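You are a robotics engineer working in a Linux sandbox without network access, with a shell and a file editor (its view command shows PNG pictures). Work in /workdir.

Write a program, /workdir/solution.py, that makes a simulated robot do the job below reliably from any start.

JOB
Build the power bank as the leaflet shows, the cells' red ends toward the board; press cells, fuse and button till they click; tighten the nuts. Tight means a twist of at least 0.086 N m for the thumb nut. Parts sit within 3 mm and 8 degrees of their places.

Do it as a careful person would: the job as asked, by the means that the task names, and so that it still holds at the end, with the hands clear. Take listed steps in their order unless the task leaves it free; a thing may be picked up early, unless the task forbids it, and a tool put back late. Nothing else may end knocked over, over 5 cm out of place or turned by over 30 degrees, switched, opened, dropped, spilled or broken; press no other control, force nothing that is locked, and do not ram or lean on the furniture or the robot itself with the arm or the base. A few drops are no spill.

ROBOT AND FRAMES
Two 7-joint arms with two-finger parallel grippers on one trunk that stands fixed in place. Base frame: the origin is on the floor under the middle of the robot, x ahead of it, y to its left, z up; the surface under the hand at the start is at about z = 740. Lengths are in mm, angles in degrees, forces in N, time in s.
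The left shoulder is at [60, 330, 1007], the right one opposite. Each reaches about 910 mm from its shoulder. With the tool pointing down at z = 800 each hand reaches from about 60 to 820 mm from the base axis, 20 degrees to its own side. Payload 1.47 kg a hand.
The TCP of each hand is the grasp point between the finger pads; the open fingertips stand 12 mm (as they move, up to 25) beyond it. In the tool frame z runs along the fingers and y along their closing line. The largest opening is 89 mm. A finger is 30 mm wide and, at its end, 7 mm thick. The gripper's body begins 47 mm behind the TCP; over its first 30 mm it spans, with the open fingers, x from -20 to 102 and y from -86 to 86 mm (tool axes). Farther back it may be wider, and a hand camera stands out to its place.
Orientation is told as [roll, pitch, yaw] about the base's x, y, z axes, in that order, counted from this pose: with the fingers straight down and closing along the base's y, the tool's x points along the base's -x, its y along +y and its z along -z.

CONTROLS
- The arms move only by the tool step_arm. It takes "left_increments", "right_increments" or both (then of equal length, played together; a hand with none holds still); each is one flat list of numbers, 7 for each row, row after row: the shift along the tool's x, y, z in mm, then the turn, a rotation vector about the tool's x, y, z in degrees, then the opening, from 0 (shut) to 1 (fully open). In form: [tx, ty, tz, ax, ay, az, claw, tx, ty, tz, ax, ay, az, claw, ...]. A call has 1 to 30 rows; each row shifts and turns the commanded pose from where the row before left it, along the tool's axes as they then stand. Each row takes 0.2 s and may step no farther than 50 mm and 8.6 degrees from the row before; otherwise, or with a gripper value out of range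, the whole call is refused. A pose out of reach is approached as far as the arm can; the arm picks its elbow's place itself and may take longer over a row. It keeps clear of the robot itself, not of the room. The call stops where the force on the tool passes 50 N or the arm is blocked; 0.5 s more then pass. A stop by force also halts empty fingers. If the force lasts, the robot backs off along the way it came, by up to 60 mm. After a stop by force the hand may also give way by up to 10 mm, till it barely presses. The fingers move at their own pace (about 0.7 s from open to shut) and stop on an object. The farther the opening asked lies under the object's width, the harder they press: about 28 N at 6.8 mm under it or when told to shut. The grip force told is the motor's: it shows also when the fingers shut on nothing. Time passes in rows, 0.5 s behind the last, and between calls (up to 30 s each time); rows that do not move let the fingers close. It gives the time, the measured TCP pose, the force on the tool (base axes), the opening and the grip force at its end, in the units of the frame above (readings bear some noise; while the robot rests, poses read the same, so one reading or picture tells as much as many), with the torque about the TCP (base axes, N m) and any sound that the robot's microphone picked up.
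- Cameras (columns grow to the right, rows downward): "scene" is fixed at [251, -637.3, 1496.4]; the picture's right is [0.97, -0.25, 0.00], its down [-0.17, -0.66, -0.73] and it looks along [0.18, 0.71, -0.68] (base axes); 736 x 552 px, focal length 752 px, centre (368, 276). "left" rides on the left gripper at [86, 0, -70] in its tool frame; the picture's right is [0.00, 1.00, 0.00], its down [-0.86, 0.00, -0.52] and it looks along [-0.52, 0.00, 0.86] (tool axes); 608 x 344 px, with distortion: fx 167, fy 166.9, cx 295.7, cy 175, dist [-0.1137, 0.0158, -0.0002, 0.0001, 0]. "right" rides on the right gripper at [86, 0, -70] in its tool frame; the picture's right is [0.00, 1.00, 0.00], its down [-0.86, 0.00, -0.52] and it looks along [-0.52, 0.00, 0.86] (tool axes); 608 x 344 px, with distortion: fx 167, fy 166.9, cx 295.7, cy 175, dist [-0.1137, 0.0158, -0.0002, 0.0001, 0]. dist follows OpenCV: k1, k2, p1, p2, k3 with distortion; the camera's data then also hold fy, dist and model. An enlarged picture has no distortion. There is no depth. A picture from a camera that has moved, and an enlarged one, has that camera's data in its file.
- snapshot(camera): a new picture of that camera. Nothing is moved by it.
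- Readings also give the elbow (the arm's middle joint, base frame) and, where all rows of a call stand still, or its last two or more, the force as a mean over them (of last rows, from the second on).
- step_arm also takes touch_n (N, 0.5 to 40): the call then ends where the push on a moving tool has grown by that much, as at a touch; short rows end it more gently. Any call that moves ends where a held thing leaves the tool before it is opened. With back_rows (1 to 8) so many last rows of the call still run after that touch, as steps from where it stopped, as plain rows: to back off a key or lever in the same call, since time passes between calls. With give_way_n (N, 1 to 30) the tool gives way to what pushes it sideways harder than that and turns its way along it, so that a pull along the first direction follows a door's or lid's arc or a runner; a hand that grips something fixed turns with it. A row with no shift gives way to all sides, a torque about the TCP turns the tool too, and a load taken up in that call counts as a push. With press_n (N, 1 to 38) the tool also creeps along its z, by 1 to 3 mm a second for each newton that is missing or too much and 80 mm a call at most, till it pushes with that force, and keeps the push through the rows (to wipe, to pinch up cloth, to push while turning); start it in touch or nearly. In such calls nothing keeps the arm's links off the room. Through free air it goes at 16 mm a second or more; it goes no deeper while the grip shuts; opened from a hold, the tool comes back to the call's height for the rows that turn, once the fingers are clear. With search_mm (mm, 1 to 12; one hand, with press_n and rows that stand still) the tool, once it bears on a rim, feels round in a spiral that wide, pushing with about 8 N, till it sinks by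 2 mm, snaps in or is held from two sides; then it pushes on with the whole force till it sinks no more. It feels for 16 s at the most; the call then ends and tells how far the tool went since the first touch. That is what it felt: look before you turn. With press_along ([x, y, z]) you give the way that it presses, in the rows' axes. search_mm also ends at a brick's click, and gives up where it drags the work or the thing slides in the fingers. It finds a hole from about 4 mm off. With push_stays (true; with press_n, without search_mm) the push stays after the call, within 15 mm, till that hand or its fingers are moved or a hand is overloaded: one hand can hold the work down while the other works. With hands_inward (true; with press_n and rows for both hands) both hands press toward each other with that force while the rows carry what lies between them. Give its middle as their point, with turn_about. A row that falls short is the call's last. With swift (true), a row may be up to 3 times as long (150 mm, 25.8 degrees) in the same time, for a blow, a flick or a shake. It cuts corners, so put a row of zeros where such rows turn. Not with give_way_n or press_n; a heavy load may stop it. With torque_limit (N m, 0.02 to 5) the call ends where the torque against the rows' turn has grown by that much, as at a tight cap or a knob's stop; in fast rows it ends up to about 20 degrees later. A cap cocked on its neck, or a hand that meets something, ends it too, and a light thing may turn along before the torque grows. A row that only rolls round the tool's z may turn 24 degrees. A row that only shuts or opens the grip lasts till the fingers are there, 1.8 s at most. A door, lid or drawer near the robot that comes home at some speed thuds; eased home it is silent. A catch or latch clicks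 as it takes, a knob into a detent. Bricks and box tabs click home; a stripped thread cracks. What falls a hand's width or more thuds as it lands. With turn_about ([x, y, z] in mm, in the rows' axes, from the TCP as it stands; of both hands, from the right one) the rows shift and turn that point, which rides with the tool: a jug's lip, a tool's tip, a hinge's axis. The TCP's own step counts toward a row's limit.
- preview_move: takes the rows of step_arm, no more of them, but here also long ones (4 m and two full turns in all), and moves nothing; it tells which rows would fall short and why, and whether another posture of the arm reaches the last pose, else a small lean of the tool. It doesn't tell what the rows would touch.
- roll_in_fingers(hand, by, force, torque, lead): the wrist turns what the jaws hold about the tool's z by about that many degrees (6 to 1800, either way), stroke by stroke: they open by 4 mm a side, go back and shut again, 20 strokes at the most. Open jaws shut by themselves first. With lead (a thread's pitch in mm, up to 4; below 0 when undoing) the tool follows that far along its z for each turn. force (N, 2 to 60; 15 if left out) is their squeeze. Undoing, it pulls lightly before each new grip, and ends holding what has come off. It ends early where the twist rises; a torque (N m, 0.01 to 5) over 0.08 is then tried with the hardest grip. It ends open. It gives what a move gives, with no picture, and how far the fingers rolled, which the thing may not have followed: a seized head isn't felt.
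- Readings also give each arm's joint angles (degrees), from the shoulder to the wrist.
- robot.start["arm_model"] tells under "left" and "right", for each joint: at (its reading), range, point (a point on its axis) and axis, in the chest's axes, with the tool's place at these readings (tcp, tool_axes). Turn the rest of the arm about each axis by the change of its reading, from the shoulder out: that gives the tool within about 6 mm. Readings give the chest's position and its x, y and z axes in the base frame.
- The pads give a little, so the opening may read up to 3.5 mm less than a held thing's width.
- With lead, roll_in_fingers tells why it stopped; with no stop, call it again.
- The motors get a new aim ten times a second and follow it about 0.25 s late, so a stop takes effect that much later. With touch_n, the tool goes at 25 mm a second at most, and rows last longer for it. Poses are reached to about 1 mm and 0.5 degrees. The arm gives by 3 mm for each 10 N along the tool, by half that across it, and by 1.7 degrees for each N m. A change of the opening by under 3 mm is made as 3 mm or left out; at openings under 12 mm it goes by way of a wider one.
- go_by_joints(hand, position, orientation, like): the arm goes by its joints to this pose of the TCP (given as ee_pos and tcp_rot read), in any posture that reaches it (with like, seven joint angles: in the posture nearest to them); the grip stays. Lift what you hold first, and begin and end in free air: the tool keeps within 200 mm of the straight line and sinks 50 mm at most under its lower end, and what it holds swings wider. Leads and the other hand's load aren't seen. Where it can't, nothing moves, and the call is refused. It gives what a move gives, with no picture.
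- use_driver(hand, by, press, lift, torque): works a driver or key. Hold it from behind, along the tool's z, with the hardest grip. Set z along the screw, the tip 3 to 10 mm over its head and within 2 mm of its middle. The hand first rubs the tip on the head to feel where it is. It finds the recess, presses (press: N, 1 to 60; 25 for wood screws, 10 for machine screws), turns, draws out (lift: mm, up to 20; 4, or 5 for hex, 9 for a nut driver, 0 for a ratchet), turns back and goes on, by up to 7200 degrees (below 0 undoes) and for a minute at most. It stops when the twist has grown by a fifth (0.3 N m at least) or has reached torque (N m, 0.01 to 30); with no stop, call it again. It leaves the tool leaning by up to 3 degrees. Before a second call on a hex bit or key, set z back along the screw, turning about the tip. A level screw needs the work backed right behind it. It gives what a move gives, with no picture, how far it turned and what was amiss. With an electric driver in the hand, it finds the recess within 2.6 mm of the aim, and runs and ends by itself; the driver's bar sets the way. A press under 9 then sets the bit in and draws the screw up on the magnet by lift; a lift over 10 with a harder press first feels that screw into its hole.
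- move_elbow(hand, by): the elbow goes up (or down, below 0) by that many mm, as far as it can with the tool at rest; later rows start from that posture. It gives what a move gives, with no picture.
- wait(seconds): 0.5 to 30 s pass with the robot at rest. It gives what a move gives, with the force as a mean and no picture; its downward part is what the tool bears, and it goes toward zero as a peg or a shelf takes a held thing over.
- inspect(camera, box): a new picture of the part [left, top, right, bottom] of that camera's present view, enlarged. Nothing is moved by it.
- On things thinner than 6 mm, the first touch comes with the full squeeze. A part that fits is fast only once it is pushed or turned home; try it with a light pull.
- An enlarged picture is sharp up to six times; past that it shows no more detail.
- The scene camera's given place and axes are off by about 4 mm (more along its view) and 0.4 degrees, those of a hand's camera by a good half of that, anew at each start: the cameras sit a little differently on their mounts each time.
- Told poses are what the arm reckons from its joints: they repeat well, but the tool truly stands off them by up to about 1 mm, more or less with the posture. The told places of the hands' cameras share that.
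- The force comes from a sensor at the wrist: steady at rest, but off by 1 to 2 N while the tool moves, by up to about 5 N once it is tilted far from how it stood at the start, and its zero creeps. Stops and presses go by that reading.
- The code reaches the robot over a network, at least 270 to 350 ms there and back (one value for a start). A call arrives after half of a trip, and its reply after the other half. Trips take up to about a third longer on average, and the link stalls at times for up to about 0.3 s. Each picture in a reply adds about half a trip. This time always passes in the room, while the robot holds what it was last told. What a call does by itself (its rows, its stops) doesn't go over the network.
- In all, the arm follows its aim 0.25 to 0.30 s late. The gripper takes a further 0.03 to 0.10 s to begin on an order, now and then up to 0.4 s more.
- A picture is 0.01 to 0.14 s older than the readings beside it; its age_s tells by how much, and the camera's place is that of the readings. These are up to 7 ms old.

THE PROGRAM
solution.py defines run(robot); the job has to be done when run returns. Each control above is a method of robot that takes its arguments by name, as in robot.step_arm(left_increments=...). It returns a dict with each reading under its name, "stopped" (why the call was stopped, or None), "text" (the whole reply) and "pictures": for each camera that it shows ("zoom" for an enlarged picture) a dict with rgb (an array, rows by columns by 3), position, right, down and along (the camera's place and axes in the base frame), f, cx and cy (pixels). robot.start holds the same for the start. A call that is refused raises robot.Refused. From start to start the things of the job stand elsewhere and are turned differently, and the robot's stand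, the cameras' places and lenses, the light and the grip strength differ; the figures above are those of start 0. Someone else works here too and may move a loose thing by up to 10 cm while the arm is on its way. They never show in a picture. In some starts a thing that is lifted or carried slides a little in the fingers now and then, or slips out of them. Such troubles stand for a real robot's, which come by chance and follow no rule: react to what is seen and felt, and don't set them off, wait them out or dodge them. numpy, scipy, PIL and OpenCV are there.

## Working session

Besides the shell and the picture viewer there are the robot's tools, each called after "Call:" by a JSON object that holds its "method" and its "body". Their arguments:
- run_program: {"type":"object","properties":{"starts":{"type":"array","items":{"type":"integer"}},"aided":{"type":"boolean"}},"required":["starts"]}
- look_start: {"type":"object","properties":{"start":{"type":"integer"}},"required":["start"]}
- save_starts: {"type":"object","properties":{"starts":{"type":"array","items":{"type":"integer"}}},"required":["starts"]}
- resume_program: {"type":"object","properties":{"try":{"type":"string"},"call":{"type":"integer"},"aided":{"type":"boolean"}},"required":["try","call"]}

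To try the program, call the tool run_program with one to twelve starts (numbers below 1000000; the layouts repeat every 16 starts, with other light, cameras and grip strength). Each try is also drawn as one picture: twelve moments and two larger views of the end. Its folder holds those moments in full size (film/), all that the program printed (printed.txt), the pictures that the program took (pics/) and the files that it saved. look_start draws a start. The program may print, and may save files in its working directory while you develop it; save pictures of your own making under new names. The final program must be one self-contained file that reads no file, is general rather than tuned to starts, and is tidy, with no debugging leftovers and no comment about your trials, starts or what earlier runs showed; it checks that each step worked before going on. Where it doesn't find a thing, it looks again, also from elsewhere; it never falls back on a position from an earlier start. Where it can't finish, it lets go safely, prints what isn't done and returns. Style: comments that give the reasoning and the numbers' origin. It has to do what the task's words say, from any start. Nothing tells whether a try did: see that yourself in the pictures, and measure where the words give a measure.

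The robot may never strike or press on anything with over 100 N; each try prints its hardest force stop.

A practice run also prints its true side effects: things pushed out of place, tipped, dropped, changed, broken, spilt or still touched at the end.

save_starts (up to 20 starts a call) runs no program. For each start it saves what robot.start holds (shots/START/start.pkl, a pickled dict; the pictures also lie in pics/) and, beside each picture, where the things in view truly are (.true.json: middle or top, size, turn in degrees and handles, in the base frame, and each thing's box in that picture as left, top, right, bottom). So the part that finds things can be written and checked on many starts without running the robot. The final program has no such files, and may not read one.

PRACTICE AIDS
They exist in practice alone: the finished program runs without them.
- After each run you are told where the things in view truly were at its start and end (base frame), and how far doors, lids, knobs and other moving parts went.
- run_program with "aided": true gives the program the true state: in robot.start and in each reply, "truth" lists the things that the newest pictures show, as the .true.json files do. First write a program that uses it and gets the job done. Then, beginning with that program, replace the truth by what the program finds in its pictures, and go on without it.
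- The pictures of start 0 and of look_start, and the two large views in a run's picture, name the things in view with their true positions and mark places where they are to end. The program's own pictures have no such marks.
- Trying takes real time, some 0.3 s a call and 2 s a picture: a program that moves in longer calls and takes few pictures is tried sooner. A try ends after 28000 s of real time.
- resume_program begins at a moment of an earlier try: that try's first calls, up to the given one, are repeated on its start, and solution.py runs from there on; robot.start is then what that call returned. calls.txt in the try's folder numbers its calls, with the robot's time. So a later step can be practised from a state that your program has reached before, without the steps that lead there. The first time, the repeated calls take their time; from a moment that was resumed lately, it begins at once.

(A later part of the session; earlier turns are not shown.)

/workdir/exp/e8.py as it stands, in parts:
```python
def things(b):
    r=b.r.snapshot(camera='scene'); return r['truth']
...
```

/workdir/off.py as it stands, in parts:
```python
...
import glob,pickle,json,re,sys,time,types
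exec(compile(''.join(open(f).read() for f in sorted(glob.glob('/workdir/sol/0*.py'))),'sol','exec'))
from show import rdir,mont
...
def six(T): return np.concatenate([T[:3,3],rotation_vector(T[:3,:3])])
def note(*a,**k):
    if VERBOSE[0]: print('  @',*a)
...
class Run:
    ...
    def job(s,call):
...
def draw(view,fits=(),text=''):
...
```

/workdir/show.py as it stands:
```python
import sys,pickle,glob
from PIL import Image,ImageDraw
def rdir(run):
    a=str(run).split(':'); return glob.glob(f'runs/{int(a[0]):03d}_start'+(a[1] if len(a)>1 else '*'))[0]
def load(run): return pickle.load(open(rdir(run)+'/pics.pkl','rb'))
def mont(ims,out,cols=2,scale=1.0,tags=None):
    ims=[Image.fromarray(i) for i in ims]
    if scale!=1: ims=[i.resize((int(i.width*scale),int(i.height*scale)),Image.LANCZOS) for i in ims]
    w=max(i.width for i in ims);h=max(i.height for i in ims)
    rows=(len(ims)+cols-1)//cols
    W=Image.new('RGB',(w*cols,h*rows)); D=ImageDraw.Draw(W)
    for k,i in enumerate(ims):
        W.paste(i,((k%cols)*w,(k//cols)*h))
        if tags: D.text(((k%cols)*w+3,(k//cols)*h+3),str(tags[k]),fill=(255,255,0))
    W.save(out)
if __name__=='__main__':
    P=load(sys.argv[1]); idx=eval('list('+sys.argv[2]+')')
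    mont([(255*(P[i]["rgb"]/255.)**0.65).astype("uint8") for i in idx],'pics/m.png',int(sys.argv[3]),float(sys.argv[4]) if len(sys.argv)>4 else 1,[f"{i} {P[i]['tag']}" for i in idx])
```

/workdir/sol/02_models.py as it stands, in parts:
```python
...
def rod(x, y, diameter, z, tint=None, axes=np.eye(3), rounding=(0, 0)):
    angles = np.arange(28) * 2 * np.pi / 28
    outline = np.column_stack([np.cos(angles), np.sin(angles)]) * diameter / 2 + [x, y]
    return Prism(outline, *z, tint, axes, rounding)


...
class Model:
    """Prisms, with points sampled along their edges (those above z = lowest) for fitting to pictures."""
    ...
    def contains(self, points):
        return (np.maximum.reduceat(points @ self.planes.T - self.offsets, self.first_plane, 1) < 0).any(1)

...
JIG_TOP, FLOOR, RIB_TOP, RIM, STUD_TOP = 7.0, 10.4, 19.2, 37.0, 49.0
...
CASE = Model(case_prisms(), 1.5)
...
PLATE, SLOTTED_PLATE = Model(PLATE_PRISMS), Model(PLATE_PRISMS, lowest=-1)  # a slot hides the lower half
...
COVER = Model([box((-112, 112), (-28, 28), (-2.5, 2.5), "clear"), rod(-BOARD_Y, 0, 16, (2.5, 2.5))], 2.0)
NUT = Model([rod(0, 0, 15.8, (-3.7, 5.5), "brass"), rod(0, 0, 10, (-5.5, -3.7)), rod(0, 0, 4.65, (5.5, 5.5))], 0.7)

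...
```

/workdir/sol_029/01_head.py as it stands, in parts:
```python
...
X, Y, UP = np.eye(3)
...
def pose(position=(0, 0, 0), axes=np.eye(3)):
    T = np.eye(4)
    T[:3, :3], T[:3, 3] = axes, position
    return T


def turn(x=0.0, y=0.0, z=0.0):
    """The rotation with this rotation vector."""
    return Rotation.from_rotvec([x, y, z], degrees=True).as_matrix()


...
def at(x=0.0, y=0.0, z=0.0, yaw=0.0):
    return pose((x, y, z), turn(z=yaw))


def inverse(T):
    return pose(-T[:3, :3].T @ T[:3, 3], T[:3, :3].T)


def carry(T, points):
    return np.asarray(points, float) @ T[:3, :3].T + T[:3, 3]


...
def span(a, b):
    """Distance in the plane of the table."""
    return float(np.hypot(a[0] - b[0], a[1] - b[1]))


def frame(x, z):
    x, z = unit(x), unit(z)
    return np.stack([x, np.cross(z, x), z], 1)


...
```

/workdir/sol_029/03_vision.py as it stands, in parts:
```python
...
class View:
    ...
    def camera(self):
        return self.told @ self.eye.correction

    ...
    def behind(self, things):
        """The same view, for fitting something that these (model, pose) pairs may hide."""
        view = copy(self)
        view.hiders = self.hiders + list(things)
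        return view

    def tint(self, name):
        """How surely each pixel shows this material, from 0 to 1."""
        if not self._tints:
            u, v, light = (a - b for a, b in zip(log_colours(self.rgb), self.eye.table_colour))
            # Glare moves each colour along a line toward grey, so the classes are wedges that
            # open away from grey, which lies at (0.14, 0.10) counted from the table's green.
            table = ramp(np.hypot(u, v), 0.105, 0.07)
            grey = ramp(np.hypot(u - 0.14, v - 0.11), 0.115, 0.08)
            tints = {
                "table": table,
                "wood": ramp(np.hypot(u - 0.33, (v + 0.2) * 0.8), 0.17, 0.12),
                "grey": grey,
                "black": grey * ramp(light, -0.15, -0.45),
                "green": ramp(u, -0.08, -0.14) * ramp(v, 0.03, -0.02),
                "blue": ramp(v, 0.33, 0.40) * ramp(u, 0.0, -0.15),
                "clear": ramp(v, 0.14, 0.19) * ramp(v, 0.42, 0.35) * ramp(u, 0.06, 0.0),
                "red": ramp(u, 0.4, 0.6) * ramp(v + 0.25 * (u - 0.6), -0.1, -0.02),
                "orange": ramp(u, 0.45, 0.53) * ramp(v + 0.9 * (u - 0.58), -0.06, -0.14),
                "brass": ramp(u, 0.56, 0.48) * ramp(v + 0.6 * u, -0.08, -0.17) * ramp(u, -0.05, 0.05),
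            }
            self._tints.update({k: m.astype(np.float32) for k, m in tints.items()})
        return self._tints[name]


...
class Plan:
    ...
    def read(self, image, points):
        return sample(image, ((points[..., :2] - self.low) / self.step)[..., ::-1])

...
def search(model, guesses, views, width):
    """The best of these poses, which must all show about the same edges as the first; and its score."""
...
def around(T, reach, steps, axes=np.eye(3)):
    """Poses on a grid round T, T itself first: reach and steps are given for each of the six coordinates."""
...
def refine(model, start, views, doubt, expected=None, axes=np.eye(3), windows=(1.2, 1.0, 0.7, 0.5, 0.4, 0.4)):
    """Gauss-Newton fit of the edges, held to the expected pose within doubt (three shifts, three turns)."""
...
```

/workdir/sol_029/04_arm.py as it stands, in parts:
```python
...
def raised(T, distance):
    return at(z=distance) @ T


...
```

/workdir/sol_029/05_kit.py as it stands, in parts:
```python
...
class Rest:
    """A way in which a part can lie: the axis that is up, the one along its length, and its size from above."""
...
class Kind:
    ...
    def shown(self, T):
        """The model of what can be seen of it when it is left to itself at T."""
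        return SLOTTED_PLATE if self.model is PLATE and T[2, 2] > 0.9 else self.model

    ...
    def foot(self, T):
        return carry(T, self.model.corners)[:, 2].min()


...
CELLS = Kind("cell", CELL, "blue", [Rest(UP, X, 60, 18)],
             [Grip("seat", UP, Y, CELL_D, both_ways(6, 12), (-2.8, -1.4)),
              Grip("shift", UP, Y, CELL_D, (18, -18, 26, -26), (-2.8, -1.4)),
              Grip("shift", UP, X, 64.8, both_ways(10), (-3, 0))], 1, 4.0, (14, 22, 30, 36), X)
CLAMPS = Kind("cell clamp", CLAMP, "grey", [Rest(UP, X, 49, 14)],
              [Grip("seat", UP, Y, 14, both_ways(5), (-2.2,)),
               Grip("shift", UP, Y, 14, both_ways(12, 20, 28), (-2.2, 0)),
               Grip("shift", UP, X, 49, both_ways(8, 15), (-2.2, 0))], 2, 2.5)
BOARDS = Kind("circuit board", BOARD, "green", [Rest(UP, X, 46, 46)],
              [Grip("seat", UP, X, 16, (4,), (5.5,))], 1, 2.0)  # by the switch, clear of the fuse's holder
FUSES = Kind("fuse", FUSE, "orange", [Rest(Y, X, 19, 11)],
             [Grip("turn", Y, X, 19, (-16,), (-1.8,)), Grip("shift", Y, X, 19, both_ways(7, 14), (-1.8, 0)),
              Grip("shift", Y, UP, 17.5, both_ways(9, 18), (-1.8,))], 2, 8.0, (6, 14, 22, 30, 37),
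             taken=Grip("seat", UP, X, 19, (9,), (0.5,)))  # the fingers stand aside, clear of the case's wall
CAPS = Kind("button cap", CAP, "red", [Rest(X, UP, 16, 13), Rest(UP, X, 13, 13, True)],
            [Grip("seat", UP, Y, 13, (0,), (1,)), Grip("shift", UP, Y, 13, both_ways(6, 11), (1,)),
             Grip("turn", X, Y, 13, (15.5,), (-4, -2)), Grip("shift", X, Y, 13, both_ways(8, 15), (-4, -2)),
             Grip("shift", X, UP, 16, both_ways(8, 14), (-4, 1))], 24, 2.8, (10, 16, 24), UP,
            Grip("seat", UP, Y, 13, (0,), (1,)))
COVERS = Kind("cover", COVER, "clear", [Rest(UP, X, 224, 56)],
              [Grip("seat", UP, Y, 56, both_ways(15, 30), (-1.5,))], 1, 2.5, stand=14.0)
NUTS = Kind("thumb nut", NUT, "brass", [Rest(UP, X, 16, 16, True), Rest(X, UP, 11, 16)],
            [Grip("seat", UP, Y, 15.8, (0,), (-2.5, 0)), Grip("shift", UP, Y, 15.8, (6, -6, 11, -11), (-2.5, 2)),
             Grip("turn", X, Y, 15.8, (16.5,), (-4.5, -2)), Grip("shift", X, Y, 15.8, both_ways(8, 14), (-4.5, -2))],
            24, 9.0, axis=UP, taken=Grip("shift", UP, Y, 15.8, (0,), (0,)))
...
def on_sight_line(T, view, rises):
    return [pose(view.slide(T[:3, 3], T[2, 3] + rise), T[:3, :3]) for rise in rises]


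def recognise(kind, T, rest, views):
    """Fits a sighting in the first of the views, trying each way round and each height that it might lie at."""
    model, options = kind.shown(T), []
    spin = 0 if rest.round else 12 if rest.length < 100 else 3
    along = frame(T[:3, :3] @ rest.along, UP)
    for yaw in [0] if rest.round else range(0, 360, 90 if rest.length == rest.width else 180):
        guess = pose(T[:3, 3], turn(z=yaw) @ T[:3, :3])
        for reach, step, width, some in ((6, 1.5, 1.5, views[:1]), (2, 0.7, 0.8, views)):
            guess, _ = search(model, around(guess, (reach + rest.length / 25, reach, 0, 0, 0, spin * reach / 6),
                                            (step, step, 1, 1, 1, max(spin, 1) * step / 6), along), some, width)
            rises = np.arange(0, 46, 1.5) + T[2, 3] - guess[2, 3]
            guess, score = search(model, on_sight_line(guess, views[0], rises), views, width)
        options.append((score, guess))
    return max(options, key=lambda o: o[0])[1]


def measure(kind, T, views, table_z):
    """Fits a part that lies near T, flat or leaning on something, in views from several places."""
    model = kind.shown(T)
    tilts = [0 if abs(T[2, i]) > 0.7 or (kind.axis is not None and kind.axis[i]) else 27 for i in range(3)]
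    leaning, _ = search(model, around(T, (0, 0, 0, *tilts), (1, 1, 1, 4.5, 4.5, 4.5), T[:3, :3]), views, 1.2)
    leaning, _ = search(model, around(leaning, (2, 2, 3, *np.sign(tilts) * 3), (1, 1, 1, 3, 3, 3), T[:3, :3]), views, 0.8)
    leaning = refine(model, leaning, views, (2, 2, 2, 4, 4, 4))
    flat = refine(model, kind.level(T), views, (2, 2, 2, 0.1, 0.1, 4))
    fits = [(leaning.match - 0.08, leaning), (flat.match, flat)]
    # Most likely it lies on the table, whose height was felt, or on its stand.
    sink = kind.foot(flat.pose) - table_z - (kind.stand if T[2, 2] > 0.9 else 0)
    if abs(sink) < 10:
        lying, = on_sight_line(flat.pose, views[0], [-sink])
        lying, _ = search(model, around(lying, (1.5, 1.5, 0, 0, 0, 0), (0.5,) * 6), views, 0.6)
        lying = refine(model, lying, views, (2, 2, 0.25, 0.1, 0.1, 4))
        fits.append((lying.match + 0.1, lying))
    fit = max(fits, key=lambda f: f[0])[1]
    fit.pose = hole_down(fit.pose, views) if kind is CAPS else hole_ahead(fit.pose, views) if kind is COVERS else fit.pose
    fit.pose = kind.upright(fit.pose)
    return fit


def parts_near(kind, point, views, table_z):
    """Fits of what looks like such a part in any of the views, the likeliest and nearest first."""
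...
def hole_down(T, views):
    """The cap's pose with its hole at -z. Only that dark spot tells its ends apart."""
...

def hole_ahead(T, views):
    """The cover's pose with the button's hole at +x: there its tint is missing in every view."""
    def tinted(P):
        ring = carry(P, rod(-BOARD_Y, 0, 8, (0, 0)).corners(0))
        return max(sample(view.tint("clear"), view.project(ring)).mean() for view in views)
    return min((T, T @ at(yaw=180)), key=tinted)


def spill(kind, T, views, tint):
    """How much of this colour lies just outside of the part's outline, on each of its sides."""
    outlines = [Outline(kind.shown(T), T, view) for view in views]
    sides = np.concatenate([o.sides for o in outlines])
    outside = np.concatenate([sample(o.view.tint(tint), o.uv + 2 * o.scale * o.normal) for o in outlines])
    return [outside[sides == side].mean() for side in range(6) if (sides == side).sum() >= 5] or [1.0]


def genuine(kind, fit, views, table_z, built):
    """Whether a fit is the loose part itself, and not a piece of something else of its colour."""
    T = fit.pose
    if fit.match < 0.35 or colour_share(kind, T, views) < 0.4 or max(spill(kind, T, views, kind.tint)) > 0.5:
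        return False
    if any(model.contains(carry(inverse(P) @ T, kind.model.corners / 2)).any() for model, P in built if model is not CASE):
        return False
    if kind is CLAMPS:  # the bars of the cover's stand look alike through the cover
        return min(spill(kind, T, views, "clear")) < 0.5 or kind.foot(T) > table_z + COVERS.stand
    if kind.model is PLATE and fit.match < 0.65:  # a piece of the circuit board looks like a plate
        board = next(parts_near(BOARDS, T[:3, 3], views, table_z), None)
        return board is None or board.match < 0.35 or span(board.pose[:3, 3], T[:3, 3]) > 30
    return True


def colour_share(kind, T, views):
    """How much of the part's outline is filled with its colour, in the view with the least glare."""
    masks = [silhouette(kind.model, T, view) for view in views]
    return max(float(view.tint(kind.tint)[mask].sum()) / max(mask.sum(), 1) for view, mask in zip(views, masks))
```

View /workdir/pics/m.png

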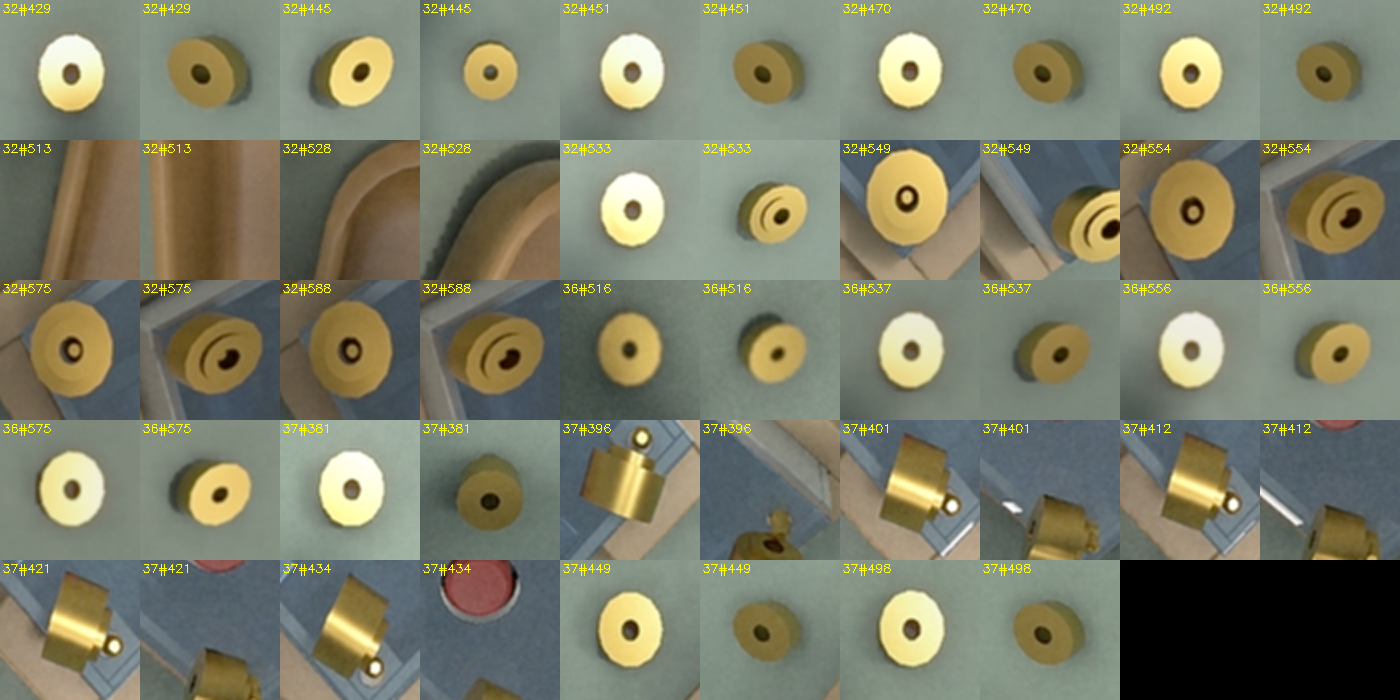

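```bash
cd /workdir; cat > ed.py <<'E'
def sub(f,a,b,n=1):
    f='/workdir/sol/'+{'1':'01_head','2':'02_models','3':'03_vision','4':'04_arm','5':'05_kit','6':'06_bench','7':'07_job'}[str(f)]+'.py'
    s=open(f).read(); assert s.count(a)==n,(f,s.count(a),a); open(f,'w').write(s.replace(a,b))
def cut(f,a,b,new):
    """replace from a up to (not including) b"""
    f='/workdir/sol/'+{'1':'01_head','2':'02_models','3':'03_vision','4':'04_arm','5':'05_kit','6':'06_bench','7':'07_job'}[str(f)]+'.py'
    s=open(f).read(); assert s.count(a)==1,(f,s.count(a),a); i=s.index(a); j=s.index(b,i+1); open(f,'w').write(s[:i]+new+s[j:])
E
python3 - <<'E'
from ed import *
sub(2,'NUT = Model([rod(0, 0, 15.8, (-3.7, 5.5), "brass"), rod(0, 0, 10, (-5.5, -3.7)), rod(0, 0, 4.65, (5.5, 5.5))], 0.7)',
'''COLLAR = Model([rod(0, 0, 10, (-5.5, -3.7))], 0.7)
NUT = Model([rod(0, 0, 15.8, (-3.7, 5.5), "brass"), *COLLAR.solids, rod(0, 0, 4.65, (5.5, 5.5))], 0.7)''')
sub(3,'''    def tint(self, name):''','''    def bare(self):
        """The same view, for something that may as well lie on top of the known things."""
        view = copy(self)
        view.hiders = self.hiders[:1]
        return view

    def tint(self, name):''')
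cut(5,'def recognise(','def measure(','''def recognise(kind, T, rest, views):
    """Fits a sighting in the first of the views, trying each way round and each height that it might lie at."""
    model, options, views = kind.shown(T), [], [view.bare() for view in views]
    spin = 0 if rest.round else 12 if rest.length < 100 else 3
    along = frame(T[:3, :3] @ rest.along, UP)
    for yaw in [0] if rest.round else range(0, 360, 90 if rest.length == rest.width else 180):
        guess = pose(T[:3, 3], turn(z=yaw) @ T[:3, :3])
        for reach, step, width, some in ((6, 1.5, 1.5, views[:1]), (3, 1, 1.0, views[:1]), (2, 0.7, 0.8, views)):
            guess, _ = search(model, around(guess, (reach + rest.length / 25, reach, 0, 0, 0, spin * reach / 6),
                                            (step, step, 1, 1, 1, max(spin, 1) * step / 6), along), some, width)
            rises = np.arange(0, 52, 1.5) + T[2, 3] - guess[2, 3]
            guess, score = search(model, on_sight_line(guess, views[0], rises), views, width)
        options.append((score, guess))
    return max(options, key=lambda o: o[0])[1]


''')
sub(5,'''    fit.pose = hole_down(fit.pose, views) if kind is CAPS else hole_ahead(fit.pose, views) if kind is COVERS else fit.pose
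    fit.pose = kind.upright(fit.pose)
''','''    way_round = {CAPS: hole_down, NUTS: collar_down, COVERS: hole_ahead}.get(kind)
    fit.pose = kind.upright(way_round(fit.pose, views) if way_round else fit.pose)
''')
sub(5,'''def hole_ahead(''','''def collar_down(T, views):
    """A standing nut's pose with its collar at -z. If the collar's edge shows on the upper face, it is upside down."""
    if abs(T[2, 2]) < 0.7:
        return T
    upright, over = sorted((T, T @ pose(axes=turn(x=180))), key=lambda P: -P[2, 2])
    seen, rise = max((refine(COLLAR, raised(over, rise), [view], (0.5, 0.5, 0.3, 0.1, 0.1, 0.1)).match, rise)
                     for view in views for rise in (0, 0.9, 1.8))  # the body stands lower by the collar's height
    note("collar", seen, rise)  # dev
    return raised(over, rise) if seen > 0.3 else upright


def hole_ahead(''')
sub(5,'''    if any(model.contains(carry(inverse(P) @ T, kind.model.corners / 2)).any() for model, P in built if model is not CASE):
        return False
''','''    if any(model.contains(carry(inverse(P) @ T, kind.model.points * 0.7)).mean() > 0.12 for model, P in built):
        return False
''')
E
cat > t24.py <<'E'
from off import *
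ims=[]
for run,kind,looks,pt in [('29:34',CLAMPS,(261,263),None),('29:34',CLAMPS,(278,280),None),('29:32',NUTS,(533,535),None),('29:32',NUTS,(549,551),None),('29:32',NUTS,(575,577),None),('29:37',NUTS,(396,398),None),('29:37',NUTS,(401,403),None),('29:37',NUTS,(412,414),None),('29:39',FUSES,(402,404),None),('29:38',FUSES,(296,298),None),('29:42',CELLS,(130,132),None)]:
    r=Run(run); job=r.job(looks[0]); views=[r.view(job,n) for n in looks]; arm=job.arms[r.hands[looks[0]]=='left']
    built=job.built(arm); seen=[v.behind(built) for v in views]
    pt=views[0].camera[:3,3].copy(); pt[2]=740
    t=time.time()
    for fit in parts_near(kind,pt,seen,arm.table_z):
        g=genuine(kind,fit,seen,arm.table_z,built)
        print(run,looks,six(fit.pose),'%.2f'%fit.match,g,'%.1fs'%(time.time()-t))
        if g: break
    ims+=[draw(v,[(kind.model,fit.pose)],f'{run} {looks[0]}') for v in seen]
ims=[cv2.resize(i,(380,215),interpolation=cv2.INTER_AREA) for i in ims]
while len(ims)%4: ims.append(np.zeros_like(ims[0]))
cv2.imwrite('pics/m.png',np.vstack([np.hstack(ims[i:i+4]) for i in range(0,len(ims),4)])[...,::-1])
E
python3 t24.py
```

```text
29:34 (261, 263) [507.54  60.36 772.73   0.02   0.01 146.39] 0.68 False 1.8s
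29:34 (261, 263) [525.73  12.94 772.8    0.02   0.    90.25] 0.15 False 2.7s
29:34 (261, 263) [507.03  -4.17 773.72   0.01   0.01   0.33] 0.64 False 3.7s
29:34 (261, 263) [536.8   76.75 744.67  12.07  11.58  89.79] 0.95 False 4.6s
29:34 (278, 280) [480.68  34.61 761.41   4.28   3.25  89.82] 0.32 False 1.6s
29:34 (278, 280) [504.51  61.84 773.64  -0.01  -0.01 144.93] 0.35 False 2.5s
29:34 (278, 280) [508.56  59.7  772.36   0.47  -1.09 146.08] 0.55 False 3.3s
29:34 (278, 280) [508.24  59.74 773.27  -0.01  -0.04 -32.55] 0.39 False 4.2s
29:32 (533, 535) [ 291.17  -87.5   744.37 -179.96    2.87    0.01] 0.58 True 2.0s
29:32 (549, 551) [ 387.4   159.98  787.02 -179.99   -0.04    0.02] 0.61 False 1.5s
29:32 (549, 551) [ 387.41  160.14  786.43 -176.03   -1.06    0.75] 0.60 False 2.8s
29:32 (549, 551) [ 387.42  159.95  787.1  -179.99    0.18    0.02] 0.55 False 4.1s
29:32 (549, 551) [305.73 147.24 747.52   2.59 -89.96   2.6 ] 0.27 False 4.8s
29:32 (575, 577) [387.58 159.25 786.85 179.98  -0.37   0.  ] 0.74 True 1.4s
29:37 (396, 398) [385.13 -38.27 789.65  88.57 -56.27  86.5 ] 0.72 True 1.4s
29:37 (401, 403) [385.29 -40.85 789.64 -50.38 -79.42 -50.36] 0.82 True 1.4s
29:37 (412, 414) [385.11 -40.75 789.1  -50.56 -79.36 -50.53] 0.77 True 1.4s
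29:39 (402, 404) [570.81 -71.88 767.71  58.12 -60.41 -77.47] 0.66 True 0.8s
29:38 (296, 298) [736.3  -53.4  741.79  26.07 112.85 112.82] 0.69 True 0.9s
29:42 (130, 132) [711.34 -97.32 749.11   0.02   0.02 -98.19] 0.52 True 1.5s
```

View /workdir/pics/m.png

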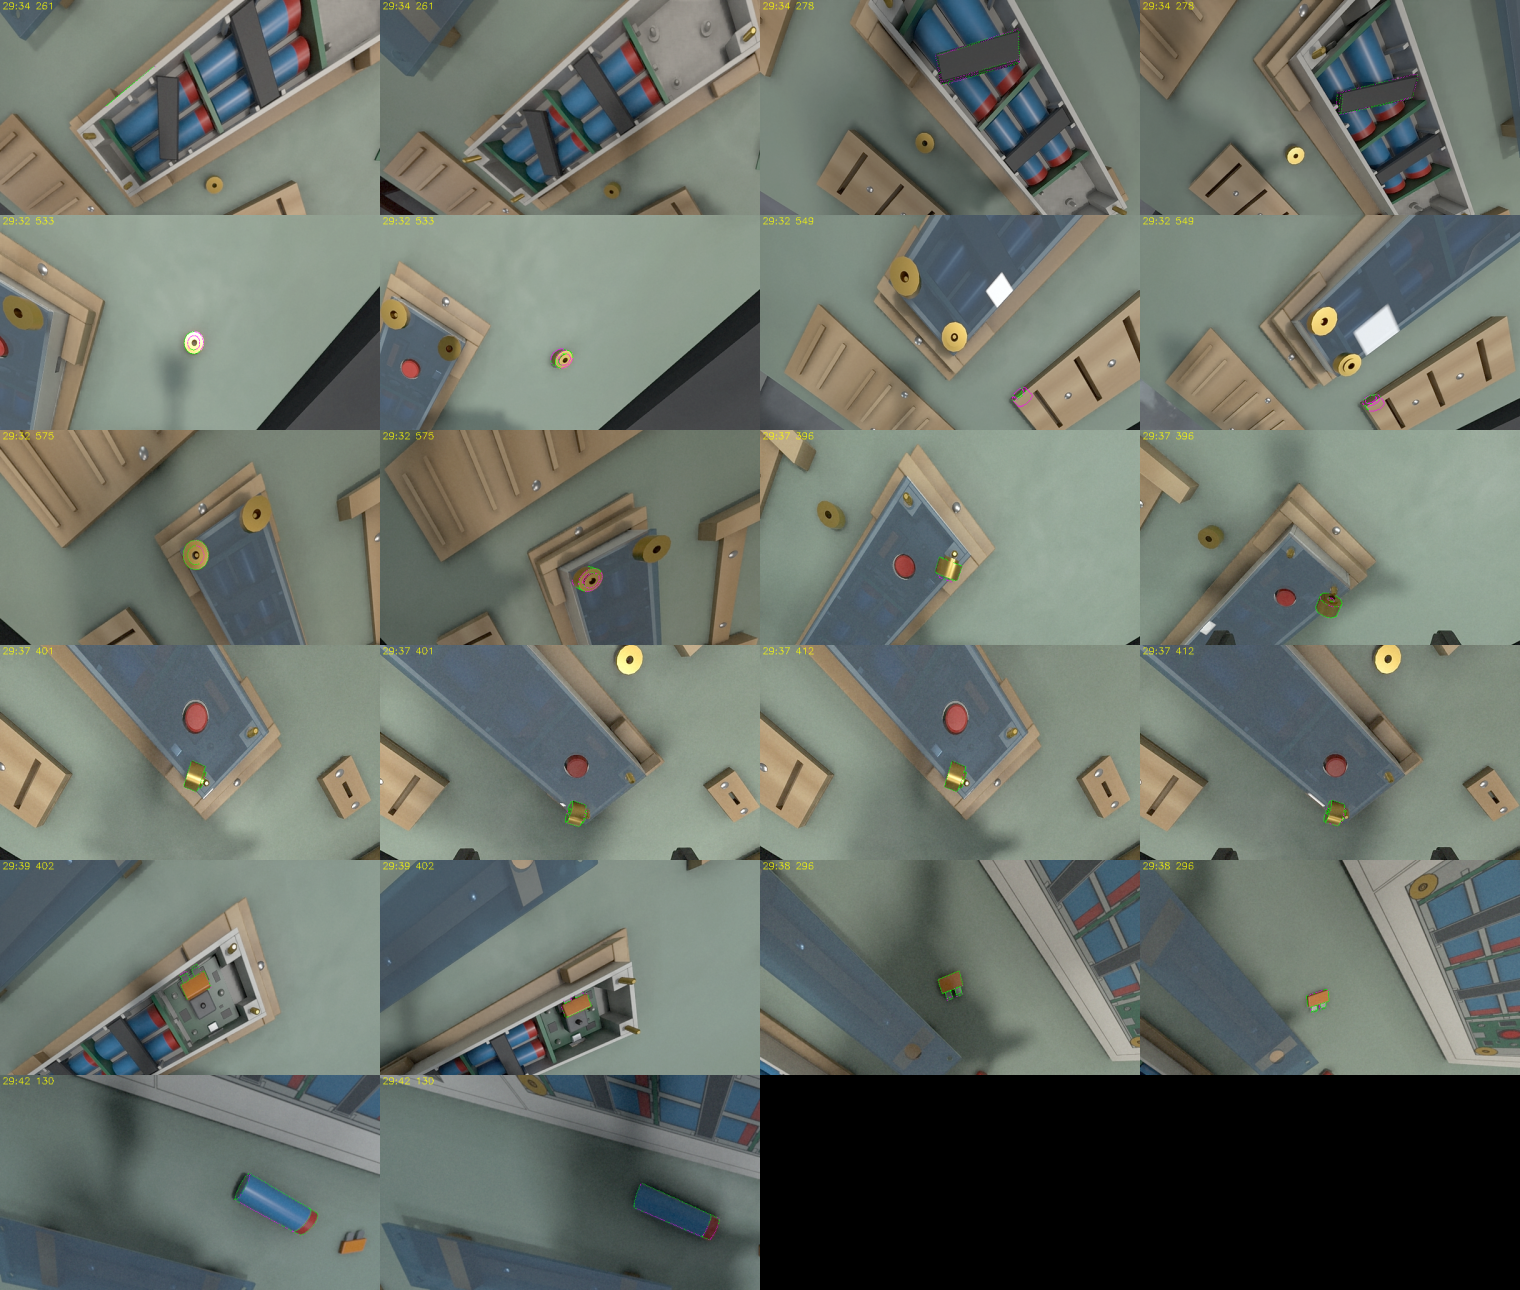

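```bash
cd /workdir; python3 - <<'E'
from ed import *
cut(5,'def genuine(','def colour_share(','''def over_case(case, point, margin=0):
    return bool((np.abs(carry(inverse(case), point)[:2]) < np.add((28, 112), margin)).all())


def genuine(kind, fit, views, table_z, built):
    """Whether a fit is the loose part itself, and not a piece of something else of its colour."""
    T = fit.pose
    if fit.match < 0.35 or colour_share(kind, T, views) < 0.4:
        return False
    if any(model.contains(carry(inverse(P) @ T, kind.model.points * 0.7)).mean() > 0.12 for model, P in built):
        return False
    if over_case(built[0][1], T[:3, 3], 10):  # all else that is there is known, but may share the part's colour
        return fit.match > 0.45 and kind.foot(T) > table_z + JIG_TOP - 2
    if max(spill(kind, T, views, kind.tint)) > 0.5:
        return False
    if kind is CLAMPS:  # the bars of the cover's stand look alike through the cover
        return min(spill(kind, T, views, "clear")) < 0.5 or kind.foot(T) > table_z + COVERS.stand
    if kind.model is PLATE and fit.match < 0.65:  # a piece of the circuit board looks like a plate
        board = next(parts_near(BOARDS, T[:3, 3], views, table_z), None)
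        return board is None or board.match < 0.35 or span(board.pose[:3, 3], T[:3, 3]) > 30
    return True


''')
sub(5,'''[Rest(Y, X, 19, 11)],''','''[Rest(Y, X, 19, 11), Rest(UP, X, 19, 6, ground="green")],''')
E
python3 t24.py | cut -c1-110
```

```text
29:34 (261, 263) [507.54  60.36 772.73   0.02   0.01 146.39] 0.68 True 1.5s
29:34 (278, 280) [480.68  34.61 761.41   4.28   3.25  89.82] 0.32 False 1.4s
29:34 (278, 280) [504.51  61.84 773.64  -0.01  -0.01 144.93] 0.35 False 2.2s
29:34 (278, 280) [508.56  59.7  772.36   0.47  -1.09 146.08] 0.55 True 3.0s
29:32 (533, 535) [ 291.17  -87.5   744.37 -179.96    2.87    0.01] 0.58 True 1.7s
29:32 (549, 551) [ 387.4   159.98  787.02 -179.99   -0.04    0.02] 0.61 True 1.5s
29:32 (575, 577) [387.58 159.25 786.85 179.98  -0.37   0.  ] 0.74 True 1.4s
29:37 (396, 398) [385.13 -38.27 789.65  88.57 -56.27  86.5 ] 0.72 True 1.3s
29:37 (401, 403) [385.29 -40.85 789.64 -50.38 -79.42 -50.36] 0.82 True 1.4s
29:37 (412, 414) [385.11 -40.75 789.1  -50.56 -79.36 -50.53] 0.77 True 1.5s
29:39 (402, 404) [570.81 -71.88 767.71  58.12 -60.41 -77.47] 0.66 True 1.5s
29:38 (296, 298) [736.3  -53.4  741.79  26.07 112.85 112.82] 0.69 True 1.6s
29:42 (130, 132) [711.34 -97.32 749.11   0.02   0.02 -98.19] 0.52 True 1.4s
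```

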